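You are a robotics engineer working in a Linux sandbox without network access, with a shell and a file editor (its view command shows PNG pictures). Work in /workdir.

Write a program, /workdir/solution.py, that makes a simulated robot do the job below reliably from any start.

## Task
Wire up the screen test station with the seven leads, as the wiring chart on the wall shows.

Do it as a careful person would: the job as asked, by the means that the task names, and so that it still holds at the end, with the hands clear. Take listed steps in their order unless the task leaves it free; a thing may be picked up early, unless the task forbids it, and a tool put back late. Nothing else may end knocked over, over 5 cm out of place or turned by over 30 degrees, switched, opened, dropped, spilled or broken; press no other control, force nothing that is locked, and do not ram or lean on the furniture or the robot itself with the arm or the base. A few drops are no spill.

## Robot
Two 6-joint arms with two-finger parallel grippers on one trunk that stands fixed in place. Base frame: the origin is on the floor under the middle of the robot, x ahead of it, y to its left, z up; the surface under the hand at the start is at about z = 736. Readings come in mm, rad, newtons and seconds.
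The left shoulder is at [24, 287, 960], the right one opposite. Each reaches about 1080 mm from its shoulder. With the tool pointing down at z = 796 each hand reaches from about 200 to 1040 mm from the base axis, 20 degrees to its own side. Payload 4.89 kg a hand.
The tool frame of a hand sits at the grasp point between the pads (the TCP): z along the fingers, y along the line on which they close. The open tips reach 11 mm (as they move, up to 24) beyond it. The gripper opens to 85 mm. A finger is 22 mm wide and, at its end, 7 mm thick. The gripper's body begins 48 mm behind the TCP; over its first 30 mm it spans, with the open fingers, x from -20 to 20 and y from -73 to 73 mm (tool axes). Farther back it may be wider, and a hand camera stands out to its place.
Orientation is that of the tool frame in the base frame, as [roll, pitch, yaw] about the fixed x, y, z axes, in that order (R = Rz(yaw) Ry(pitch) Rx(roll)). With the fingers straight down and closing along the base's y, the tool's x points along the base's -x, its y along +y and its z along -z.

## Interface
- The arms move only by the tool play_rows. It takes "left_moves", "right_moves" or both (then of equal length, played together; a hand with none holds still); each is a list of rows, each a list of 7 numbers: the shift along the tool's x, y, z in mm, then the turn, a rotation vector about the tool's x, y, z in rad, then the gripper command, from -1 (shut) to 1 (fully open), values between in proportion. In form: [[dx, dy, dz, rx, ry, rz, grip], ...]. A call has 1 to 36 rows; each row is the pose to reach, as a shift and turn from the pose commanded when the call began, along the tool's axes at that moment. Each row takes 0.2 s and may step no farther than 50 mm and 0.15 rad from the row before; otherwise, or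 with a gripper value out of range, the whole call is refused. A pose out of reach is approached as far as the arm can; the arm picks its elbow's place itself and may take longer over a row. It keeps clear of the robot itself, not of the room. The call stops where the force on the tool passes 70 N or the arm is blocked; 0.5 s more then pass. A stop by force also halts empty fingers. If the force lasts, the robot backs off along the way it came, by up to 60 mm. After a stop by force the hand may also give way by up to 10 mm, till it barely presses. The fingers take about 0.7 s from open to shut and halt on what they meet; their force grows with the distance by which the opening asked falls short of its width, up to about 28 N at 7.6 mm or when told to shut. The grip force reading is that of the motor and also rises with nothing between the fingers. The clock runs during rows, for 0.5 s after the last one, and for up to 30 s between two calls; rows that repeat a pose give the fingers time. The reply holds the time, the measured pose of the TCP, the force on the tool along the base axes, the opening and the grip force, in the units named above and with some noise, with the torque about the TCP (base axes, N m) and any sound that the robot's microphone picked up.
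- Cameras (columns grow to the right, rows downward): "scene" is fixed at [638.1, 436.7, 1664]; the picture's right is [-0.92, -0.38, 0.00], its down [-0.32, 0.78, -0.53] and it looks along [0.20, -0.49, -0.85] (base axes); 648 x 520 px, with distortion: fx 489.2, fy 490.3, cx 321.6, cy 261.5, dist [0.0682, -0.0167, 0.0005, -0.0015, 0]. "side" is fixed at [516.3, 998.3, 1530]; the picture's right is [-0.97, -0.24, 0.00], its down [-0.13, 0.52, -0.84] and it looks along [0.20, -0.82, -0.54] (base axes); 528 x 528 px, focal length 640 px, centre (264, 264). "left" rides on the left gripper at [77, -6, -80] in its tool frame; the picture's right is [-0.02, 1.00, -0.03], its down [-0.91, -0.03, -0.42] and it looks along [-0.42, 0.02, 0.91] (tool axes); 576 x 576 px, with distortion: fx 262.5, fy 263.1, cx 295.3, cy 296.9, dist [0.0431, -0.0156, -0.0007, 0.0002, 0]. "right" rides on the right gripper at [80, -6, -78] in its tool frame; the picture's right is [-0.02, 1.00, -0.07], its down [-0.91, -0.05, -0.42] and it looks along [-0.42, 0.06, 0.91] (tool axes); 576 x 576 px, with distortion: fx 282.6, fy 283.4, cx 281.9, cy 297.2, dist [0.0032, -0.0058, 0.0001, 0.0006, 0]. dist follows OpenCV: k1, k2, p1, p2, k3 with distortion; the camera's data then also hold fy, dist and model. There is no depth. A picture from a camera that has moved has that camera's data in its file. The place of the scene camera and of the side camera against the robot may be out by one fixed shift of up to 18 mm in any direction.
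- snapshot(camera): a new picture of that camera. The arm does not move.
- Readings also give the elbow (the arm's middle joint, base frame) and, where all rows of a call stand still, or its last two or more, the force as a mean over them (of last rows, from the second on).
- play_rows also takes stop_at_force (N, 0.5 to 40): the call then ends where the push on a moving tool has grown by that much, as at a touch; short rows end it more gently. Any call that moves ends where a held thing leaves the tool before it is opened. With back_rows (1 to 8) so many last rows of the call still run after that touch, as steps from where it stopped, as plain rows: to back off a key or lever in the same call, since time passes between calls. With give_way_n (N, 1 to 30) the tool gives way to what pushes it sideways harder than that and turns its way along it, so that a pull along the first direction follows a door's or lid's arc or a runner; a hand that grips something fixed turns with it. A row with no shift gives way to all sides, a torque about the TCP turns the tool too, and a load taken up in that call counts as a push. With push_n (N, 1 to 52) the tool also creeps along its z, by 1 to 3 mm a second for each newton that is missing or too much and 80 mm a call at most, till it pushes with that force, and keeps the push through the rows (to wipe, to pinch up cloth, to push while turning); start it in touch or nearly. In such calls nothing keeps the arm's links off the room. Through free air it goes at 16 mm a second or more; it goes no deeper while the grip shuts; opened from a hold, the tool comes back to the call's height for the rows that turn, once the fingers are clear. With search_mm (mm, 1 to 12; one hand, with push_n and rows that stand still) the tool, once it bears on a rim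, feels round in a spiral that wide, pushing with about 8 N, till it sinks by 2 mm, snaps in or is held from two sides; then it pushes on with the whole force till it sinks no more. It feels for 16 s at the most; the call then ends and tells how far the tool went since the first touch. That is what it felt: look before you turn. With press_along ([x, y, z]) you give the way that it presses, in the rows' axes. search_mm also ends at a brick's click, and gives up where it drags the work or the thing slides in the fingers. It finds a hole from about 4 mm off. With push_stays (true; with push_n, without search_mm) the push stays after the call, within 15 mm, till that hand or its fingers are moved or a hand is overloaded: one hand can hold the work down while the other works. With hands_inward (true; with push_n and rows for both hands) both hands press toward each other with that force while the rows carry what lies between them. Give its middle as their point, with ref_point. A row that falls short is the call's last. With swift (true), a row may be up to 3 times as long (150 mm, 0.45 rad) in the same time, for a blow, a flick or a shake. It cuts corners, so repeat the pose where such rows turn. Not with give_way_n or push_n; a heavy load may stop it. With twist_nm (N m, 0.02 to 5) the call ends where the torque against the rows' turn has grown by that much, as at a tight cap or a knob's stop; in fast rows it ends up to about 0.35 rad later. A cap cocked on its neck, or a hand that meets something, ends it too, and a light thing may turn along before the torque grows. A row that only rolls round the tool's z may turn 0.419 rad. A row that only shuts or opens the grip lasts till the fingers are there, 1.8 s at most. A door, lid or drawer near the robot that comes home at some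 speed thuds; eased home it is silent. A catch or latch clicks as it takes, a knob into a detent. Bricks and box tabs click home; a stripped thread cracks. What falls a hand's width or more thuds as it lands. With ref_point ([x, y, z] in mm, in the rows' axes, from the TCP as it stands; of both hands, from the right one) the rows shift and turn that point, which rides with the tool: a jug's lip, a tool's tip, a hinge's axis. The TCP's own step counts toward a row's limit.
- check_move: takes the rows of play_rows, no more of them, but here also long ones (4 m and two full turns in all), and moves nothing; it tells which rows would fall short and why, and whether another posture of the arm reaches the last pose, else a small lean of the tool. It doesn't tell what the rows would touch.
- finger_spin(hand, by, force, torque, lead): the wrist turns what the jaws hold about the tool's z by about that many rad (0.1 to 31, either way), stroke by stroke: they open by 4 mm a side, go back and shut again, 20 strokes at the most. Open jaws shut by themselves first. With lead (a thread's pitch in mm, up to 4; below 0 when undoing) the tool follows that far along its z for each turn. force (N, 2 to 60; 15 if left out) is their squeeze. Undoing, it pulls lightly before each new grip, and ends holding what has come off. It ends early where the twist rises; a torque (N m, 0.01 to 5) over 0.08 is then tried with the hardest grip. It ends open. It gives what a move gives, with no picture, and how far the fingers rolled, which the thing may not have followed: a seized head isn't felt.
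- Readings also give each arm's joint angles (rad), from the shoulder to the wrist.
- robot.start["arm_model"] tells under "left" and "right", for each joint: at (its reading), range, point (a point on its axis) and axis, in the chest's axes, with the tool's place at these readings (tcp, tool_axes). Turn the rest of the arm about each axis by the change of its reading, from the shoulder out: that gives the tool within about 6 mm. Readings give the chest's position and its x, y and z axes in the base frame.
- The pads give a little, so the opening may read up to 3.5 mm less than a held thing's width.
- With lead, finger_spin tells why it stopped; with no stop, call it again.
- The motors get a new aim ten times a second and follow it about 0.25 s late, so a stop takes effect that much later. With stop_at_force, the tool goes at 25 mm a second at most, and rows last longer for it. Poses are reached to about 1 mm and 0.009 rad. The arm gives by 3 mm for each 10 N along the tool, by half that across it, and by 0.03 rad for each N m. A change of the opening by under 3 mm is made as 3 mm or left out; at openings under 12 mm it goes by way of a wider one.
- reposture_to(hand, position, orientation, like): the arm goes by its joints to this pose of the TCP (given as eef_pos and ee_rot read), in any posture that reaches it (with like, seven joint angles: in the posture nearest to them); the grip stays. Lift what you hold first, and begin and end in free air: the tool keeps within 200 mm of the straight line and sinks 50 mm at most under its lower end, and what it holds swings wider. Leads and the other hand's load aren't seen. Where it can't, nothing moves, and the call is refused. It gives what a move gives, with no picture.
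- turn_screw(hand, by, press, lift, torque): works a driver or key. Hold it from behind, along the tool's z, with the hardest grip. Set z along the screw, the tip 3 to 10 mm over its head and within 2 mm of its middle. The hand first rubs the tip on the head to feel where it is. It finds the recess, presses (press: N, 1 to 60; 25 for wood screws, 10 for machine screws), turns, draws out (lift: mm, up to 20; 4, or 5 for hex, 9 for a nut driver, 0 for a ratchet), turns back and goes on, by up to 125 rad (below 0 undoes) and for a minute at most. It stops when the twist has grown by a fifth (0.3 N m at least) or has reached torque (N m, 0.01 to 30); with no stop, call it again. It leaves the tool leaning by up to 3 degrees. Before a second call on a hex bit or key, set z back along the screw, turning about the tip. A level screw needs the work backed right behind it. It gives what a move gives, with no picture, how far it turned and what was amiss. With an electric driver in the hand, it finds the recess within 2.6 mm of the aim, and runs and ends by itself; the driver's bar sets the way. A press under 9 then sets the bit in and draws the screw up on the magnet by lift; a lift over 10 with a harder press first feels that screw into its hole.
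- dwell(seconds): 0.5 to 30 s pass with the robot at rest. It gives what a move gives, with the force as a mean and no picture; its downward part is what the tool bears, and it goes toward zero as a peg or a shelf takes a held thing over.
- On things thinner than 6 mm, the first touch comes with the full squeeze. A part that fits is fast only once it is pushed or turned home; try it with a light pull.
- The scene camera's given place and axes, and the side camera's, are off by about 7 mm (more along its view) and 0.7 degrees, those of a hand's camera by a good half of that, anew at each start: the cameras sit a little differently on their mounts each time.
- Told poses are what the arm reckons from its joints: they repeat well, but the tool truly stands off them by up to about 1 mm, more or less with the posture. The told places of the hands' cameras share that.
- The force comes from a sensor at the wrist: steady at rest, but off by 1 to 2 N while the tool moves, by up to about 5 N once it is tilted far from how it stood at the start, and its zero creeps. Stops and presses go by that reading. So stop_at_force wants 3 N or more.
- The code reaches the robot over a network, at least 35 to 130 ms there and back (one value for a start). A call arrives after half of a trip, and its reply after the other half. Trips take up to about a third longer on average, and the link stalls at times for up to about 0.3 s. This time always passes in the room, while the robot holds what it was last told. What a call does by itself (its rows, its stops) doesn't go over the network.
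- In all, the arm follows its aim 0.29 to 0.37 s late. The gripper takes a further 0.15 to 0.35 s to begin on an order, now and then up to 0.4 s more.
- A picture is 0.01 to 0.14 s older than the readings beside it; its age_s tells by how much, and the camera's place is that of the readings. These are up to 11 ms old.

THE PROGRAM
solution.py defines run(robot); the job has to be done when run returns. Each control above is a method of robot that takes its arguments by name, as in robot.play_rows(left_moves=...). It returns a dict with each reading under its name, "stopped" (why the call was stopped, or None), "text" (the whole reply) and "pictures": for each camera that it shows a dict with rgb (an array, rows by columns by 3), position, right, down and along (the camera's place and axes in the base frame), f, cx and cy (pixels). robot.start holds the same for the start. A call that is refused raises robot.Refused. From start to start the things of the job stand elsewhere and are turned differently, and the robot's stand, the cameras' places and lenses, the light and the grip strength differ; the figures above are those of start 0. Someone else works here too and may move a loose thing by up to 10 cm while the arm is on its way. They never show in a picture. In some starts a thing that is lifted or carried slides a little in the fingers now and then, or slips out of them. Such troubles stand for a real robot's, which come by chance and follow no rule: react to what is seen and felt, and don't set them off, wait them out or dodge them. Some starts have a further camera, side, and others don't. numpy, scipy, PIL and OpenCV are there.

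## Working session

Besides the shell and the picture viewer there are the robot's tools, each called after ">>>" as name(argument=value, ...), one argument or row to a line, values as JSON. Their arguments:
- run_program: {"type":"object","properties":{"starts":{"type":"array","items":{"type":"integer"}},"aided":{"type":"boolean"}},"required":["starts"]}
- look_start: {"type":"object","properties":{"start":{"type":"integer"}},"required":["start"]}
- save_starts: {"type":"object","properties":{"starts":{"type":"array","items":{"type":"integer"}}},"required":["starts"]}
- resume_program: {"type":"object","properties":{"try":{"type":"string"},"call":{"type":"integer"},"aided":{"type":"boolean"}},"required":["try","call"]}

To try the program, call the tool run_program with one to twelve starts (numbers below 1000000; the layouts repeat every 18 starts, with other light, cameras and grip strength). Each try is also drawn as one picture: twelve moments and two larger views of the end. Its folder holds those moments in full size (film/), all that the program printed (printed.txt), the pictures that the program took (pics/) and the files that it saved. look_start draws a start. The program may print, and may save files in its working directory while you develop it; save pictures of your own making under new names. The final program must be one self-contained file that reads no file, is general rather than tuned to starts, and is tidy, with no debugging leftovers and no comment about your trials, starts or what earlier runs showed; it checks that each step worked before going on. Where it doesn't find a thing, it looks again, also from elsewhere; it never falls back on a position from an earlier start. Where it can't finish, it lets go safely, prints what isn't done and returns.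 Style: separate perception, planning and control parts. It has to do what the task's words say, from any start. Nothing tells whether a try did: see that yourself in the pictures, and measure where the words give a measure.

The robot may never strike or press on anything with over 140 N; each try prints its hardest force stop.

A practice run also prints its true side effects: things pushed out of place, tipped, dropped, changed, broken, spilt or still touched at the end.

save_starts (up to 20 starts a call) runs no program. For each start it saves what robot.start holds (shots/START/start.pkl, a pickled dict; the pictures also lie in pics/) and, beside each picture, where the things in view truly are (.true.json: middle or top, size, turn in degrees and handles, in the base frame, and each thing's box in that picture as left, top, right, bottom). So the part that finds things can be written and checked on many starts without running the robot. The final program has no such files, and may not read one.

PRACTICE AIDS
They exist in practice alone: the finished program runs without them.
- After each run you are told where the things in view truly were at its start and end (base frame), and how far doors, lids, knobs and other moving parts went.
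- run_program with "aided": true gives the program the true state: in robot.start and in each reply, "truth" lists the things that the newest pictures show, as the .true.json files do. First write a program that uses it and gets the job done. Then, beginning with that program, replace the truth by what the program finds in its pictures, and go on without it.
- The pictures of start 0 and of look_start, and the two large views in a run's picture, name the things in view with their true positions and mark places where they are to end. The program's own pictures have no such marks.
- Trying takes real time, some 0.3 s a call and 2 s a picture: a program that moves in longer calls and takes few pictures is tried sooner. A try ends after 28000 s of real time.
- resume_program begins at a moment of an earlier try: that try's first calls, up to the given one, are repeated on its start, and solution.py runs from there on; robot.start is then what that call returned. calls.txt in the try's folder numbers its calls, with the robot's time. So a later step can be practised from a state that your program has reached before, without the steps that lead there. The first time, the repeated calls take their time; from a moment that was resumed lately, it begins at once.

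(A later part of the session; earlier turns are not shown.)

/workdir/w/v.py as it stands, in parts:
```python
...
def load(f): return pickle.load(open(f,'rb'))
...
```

View /workdir/w/o.png

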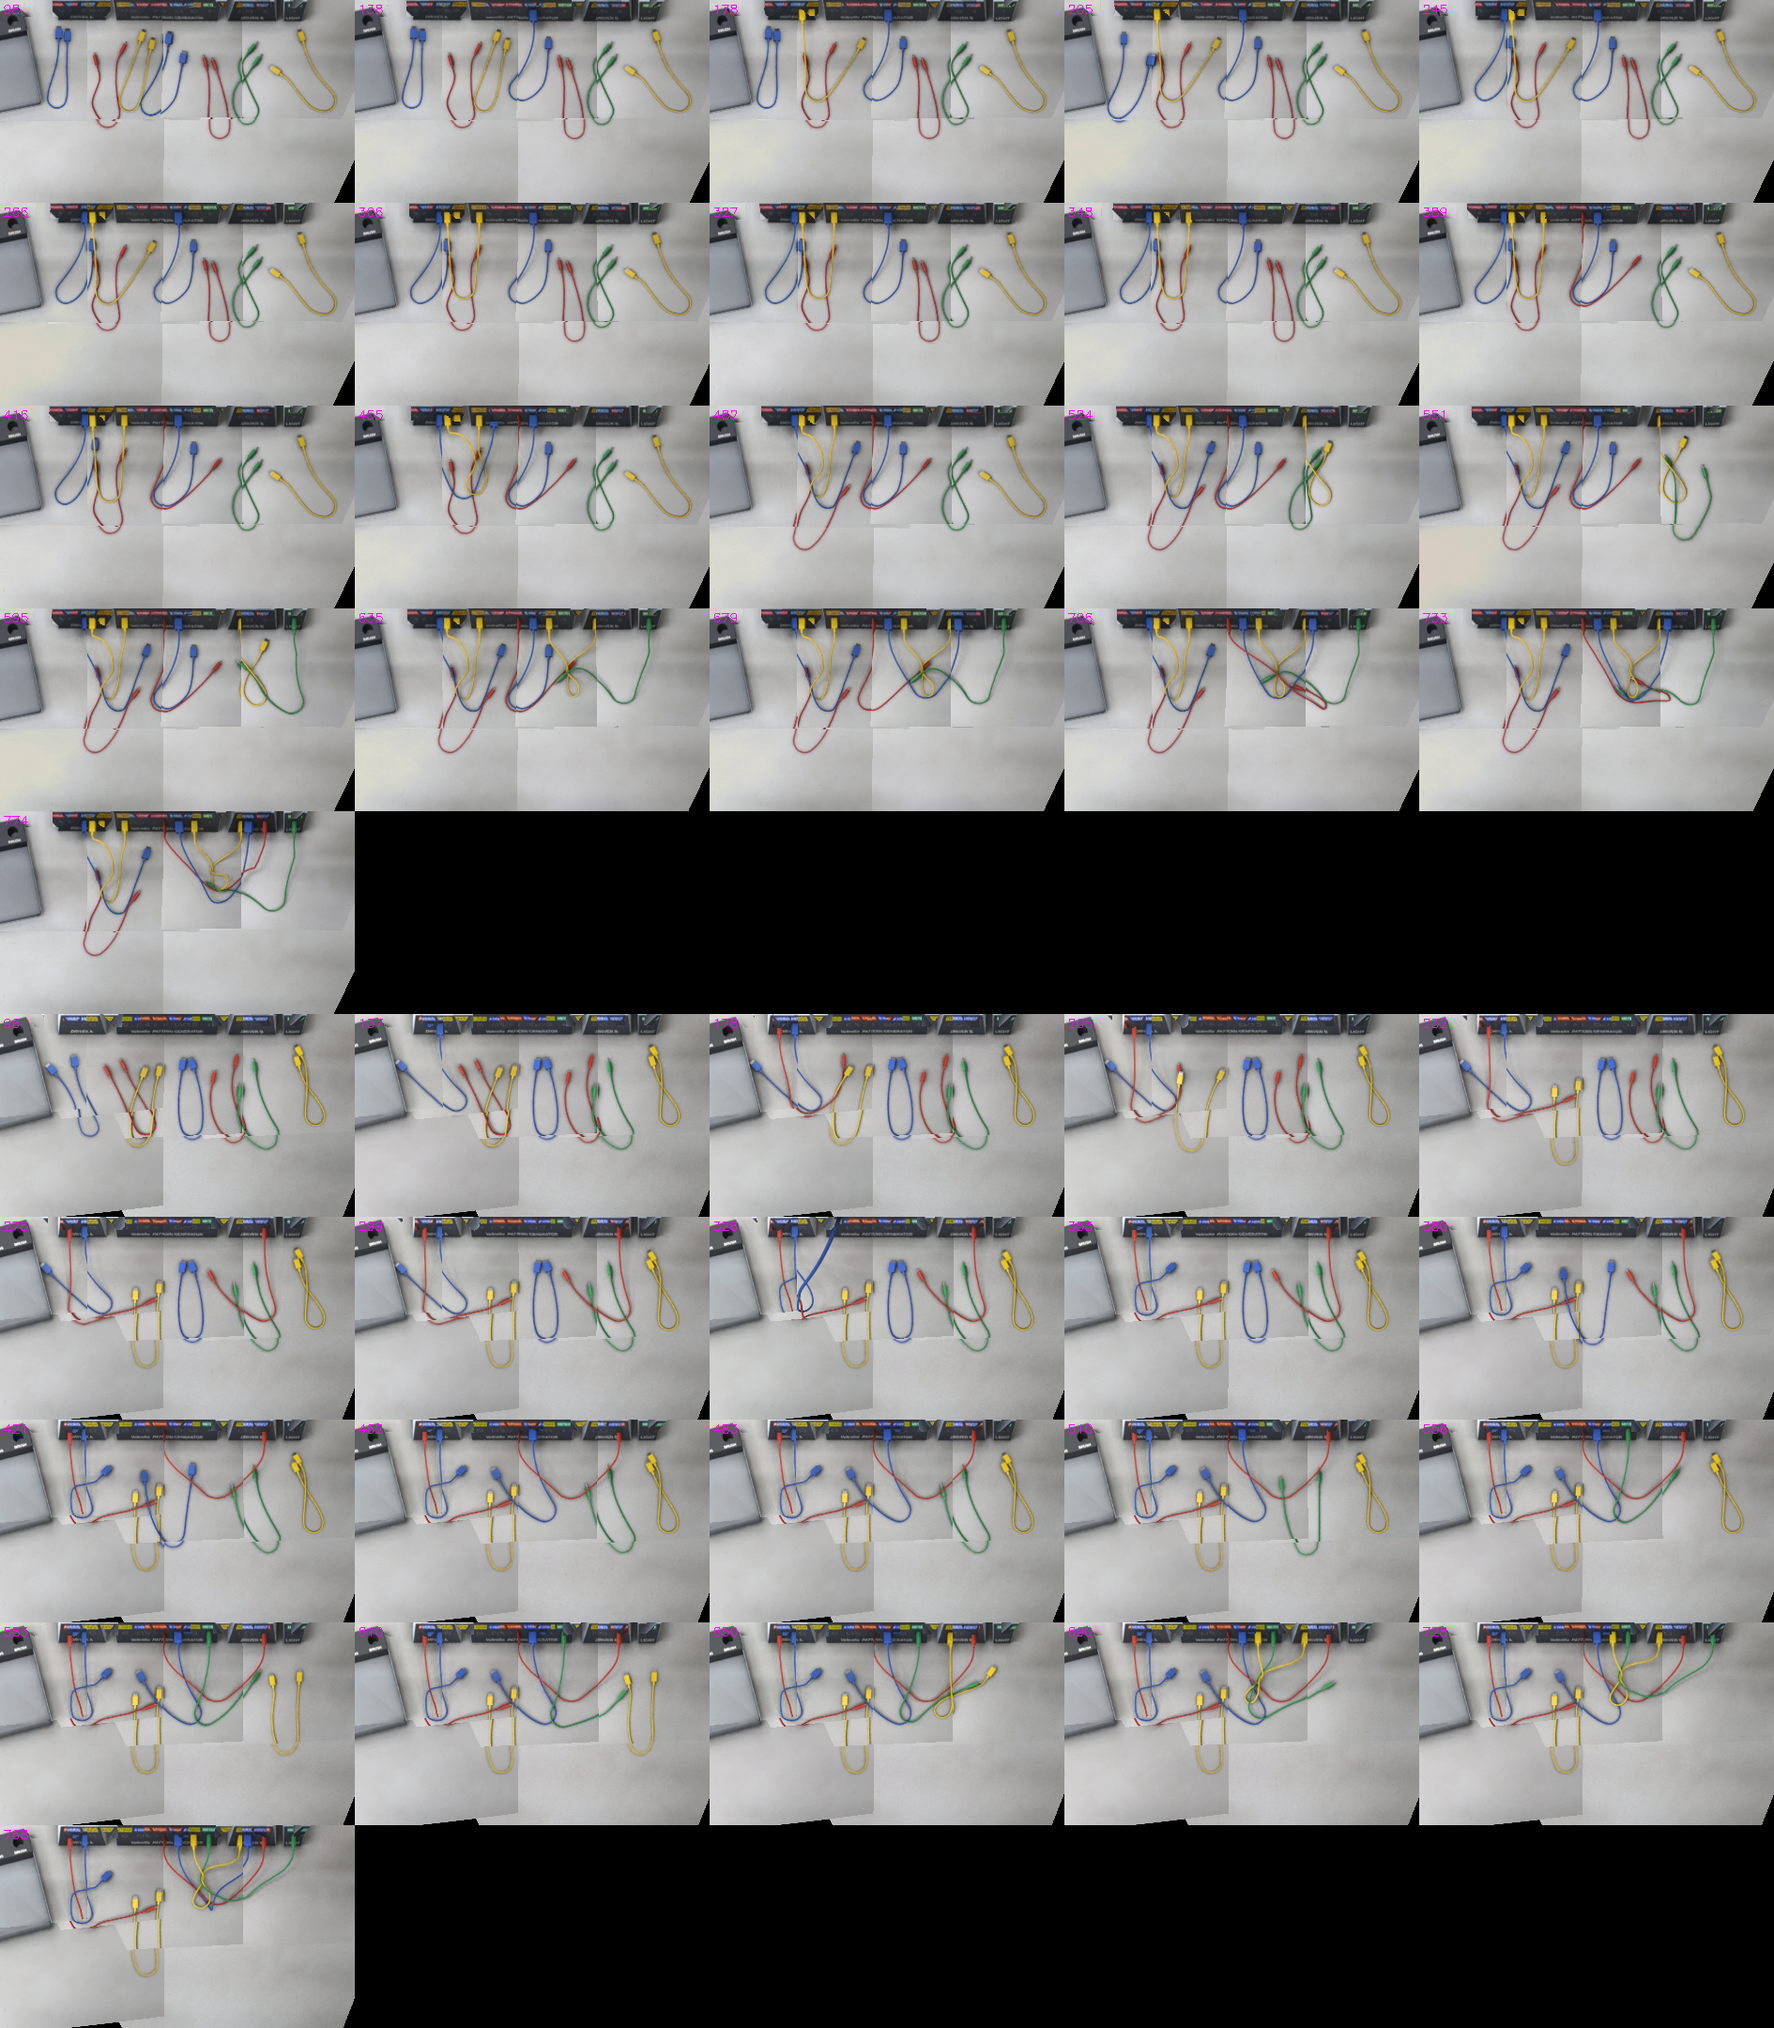

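```bash
cd /workdir; ls shots | tr '\n' ' '; ls shots/0 shots/0/pics; python3 -c "
import json
d=json.load(open('shots/0/pics/000_scene.true.json'))
print(type(d)); print(str(d)[:900])"; cat w/ed.py; cat w/v.py | head -60
```

```text
0 1 10 11 12 13 14 15 16 17 2 3 4 5 6 7 8 9 shots/0:
pics
start.pkl

shots/0/pics:
000_left.json
000_left.png
000_left.true.json
000_right.json
000_right.png
000_right.true.json
000_scene.json
000_scene.png
000_scene.true.json
000_side.json
000_side.png
000_side.true.json
<class 'dict'>
{'time_s': 0.0, 'things': [{'name': 'blue video lead', 'centre': [684.0, 284.0, 739.0], 'corners': [[599.0, 283.0, 738.0], [780.0, 256.0, 742.0], [789.0, 281.0, 742.0], [610.0, 320.0, 738.0]], 'top_z': 742.0, 'box': [280, 430, 381, 510]}, {'name': 'blue plug', 'centre': [809.0, 279.0, 742.0], 'size': [19.0, 11.0, 45.0], 'yaw': -95.0, 'tilt': 90, 'foot_top_z': [736.0, 747.0], 'box': [257, 428, 281, 445]}, {'name': 'blue plug', 'centre': [801.0, 254.0, 742.0], 'size': [19.0, 11.0, 45.0], 'yaw': -94.0, 'tilt': 90, 'foot_top_z': [736.0, 747.0], 'box': [268, 416, 292, 434]}, {'name': 'red power lead', 'centre': [625.0, 155.0, 739.0], 'corners': [[547.0, 177.0, 739.0], [547.0, 134.0, 738.0], [737.0, 112.0, 742.0], [707.0, 179.0, 742.0]], 'top_z': 742.0, 'box': [340, 369, 436, 445]}, {'name': 'red plug', 'centre': [728.0, 182.0, 742.0], 'size': [12.0, 12.0, 46.0], 'yaw': -81.0, 'tilt': 90, 'foo
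def sub(p,*pairs):
    p='/workdir/src/'+p; s=open(p).read()
    for a,b in zip(pairs[::2],pairs[1::2]):
        assert s.count(a)==1,(p,s.count(a),a)
        s=s.replace(a,b)
    open(p,'w').write(s)
def cut(p,a,b,new):
    p='/workdir/src/'+p; s=open(p).read(); i=s.index(a); j=s.index(b,i) if b else len(s)
    open(p,'w').write(s[:i]+new+s[j:])
import pickle, numpy as np, cv2, json, sys
from PIL import Image
def load(f): return pickle.load(open(f,'rb'))
def grid(ims, cols, out, names=None):
    h=max(i.shape[0] for i in ims); w=max(i.shape[1] for i in ims)
    rows=(len(ims)+cols-1)//cols
    G=np.zeros((rows*h,cols*w,3),np.uint8)
    for k,i in enumerate(ims):
        if i.ndim==2: i=np.dstack([i]*3)
        i=np.ascontiguousarray(np.clip(i,0,255).astype(np.uint8))
        if names: cv2.putText(i,str(names[k]),(3,14),0,0.45,(255,0,255),1)
        G[k//cols*h:k//cols*h+i.shape[0],k%cols*w:k%cols*w+i.shape[1]]=i
    Image.fromarray(G).save(out)
def proj(c,P):
    P=np.asarray(P,float); d=P-np.asarray(c['position'])
    z=d@np.asarray(c['along']); x=d@np.asarray(c['right'])/z; y=d@np.asarray(c['down'])/z
    k1,k2,p1,p2,k3=c.get('dist',np.zeros(5)); r=x*x+y*y; s=1+k1*r+k2*r*r+k3*r**3
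    xd=x*s+2*p1*x*y+p2*(r+2*x*x); yd=y*s+p1*(r+2*y*y)+2*p2*x*y
    return np.stack([c['f']*xd+c['cx']-.5,c.get('fy',c['f'])*yd+c['cy']-.5],-1)
def ortho(c,o,u,v,nu,nv):
    U,V=np.meshgrid(np.arange(nu),np.arange(nv))
    q=proj(c,np.asarray(o)+U[...,None]*np.asarray(u)+V[...,None]*np.asarray(v)).astype(np.float32)
    return cv2.remap(c['rgb'],q[...,0],q[...,1],cv2.INTER_CUBIC)
def ray(c,uv):
    K=np.array([[c['f'],0,c['cx']-.5],[0,c.get('fy',c['f']),c['cy']-.5],[0,0,1]])
    q=cv2.undistortPoints(np.asarray(uv,float).reshape(-1,1,2),K,np.asarray(c.get('dist',np.zeros(5)),float)).reshape(-1,2)
    d=q[:,:1]*c['right']+q[:,1:]*c['down']+c['along']
    return (d/np.linalg.norm(d,axis=1,keepdims=True)).squeeze()
def tri(obs):
    A=np.zeros((3,3));b=np.zeros(3)
    for c,uv in obs:
        d=ray(c,uv);M=np.eye(3)-np.outer(d,d);A+=M;b+=M@c['position']
    P=np.linalg.solve(A,b)
    return P,[(proj(c,P)-uv).round(1) for c,uv in obs]
def loadlog(d,pics=True):
    out=[]
    with open(d+'/log.pkl','rb') as f:
        while True:
            try: n,kw,r=pickle.load(f)
            except (EOFError,pickle.UnpicklingError): break
            if pics:
                for p in r.get('pictures',{}).values(): p['rgb']=cv2.imdecode(p['rgb'],1)
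            out.append((n,kw,r))
    return out
def pic(L,i):
    p=dict(list(L[i][2]['pictures'].values())[0])
    if p['rgb'].ndim!=3: p['rgb']=cv2.imdecode(p['rgb'],1)
    return p
np.set_printoptions(precision=1, suppress=True, linewidth=200, legacy='1.25')
def state(L,i,h):
    from scipy.spatial.transform import Rotation
    while h+'_eef_pos' not in L[i][2]: i-=1
    r=L[i][2]; return np.array(r[h+'_eef_pos']),Rotation.from_euler('xyz',r[h+'_ee_rot']).as_matrix(),r[h+'_grip_width']
def mkview(L,i,M):
    import sol
    h=L[i][1]['camera']; return sol.View(pic(L,i),M[h],sol.gripper_parts(*state(L,i,h)))
def crop(view,img,centre,half=60,k=3,plugs=()):
    c=view.project(centre); A=np.array([[-k,0,k*(half+c[0])],[0,-k,k*(half+c[1])]])
    if img.ndim==2: img=np.dstack([img]*3)
    o=np.clip(cv2.warpAffine(img.astype(np.float32),A,(int(2*half*k),)*2,flags=cv2.INTER_CUBIC),0,255).astype(np.uint8)
```

```bash
cd /workdir/w; cat > lay.py <<'E'
from r import *
import glob
def layout(s):
    T=json.load(open(f'/workdir/shots/{s}/pics/000_scene.true.json'))['things']
    return T
if __name__=='__main__':
    for t in layout(0):
        if 'plug' not in t['name'] and 'lead' not in t['name']: print(str(t)[:230])
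    for s in range(18): print(s,''.join(t['name'][0] if 'plug' in t['name'] else '|' for t in layout(s) if 'plug' in t['name'] or 'lead' in t['name']),[ (t['centre'],t.get('yaw')) for t in layout(s) if 'generator' in t['name']][:1])
E
python3 lay.py
```

```text
0 |bb|rr|yy|bb|rr| []
1 |bb|rr|yy|bb|rr| []
2 |bb|rr|yy|bb|rr| []
3 |bb|rr|yy|bb|rr| []
4 |bb|rr|yy|bb|rr| []
5 |bb|rr|yy|bb|rr| []
6 |bb|rr|yy|bb|rr| []
7 |bb|rr|yy|bb|rr| []
8 |bb|rr|yy|bb|rr| []
9 |bb|rr|yy|bb|rr| []
10 |bb|rr|yy|bb|rr| []
11 |bb|rr|yy|bb|rr| []
12 |bb|rr|yy|bb|rr| []
13 |bb|rr|yy|bb|rr| []
14 |bb|rr|yy|bb|rr| []
15 |bb|rr|yy|bb|rr| []
16 |bb|rr|yy|bb|rr| []
17 |bb|rr|yy|bb|rr| []
```

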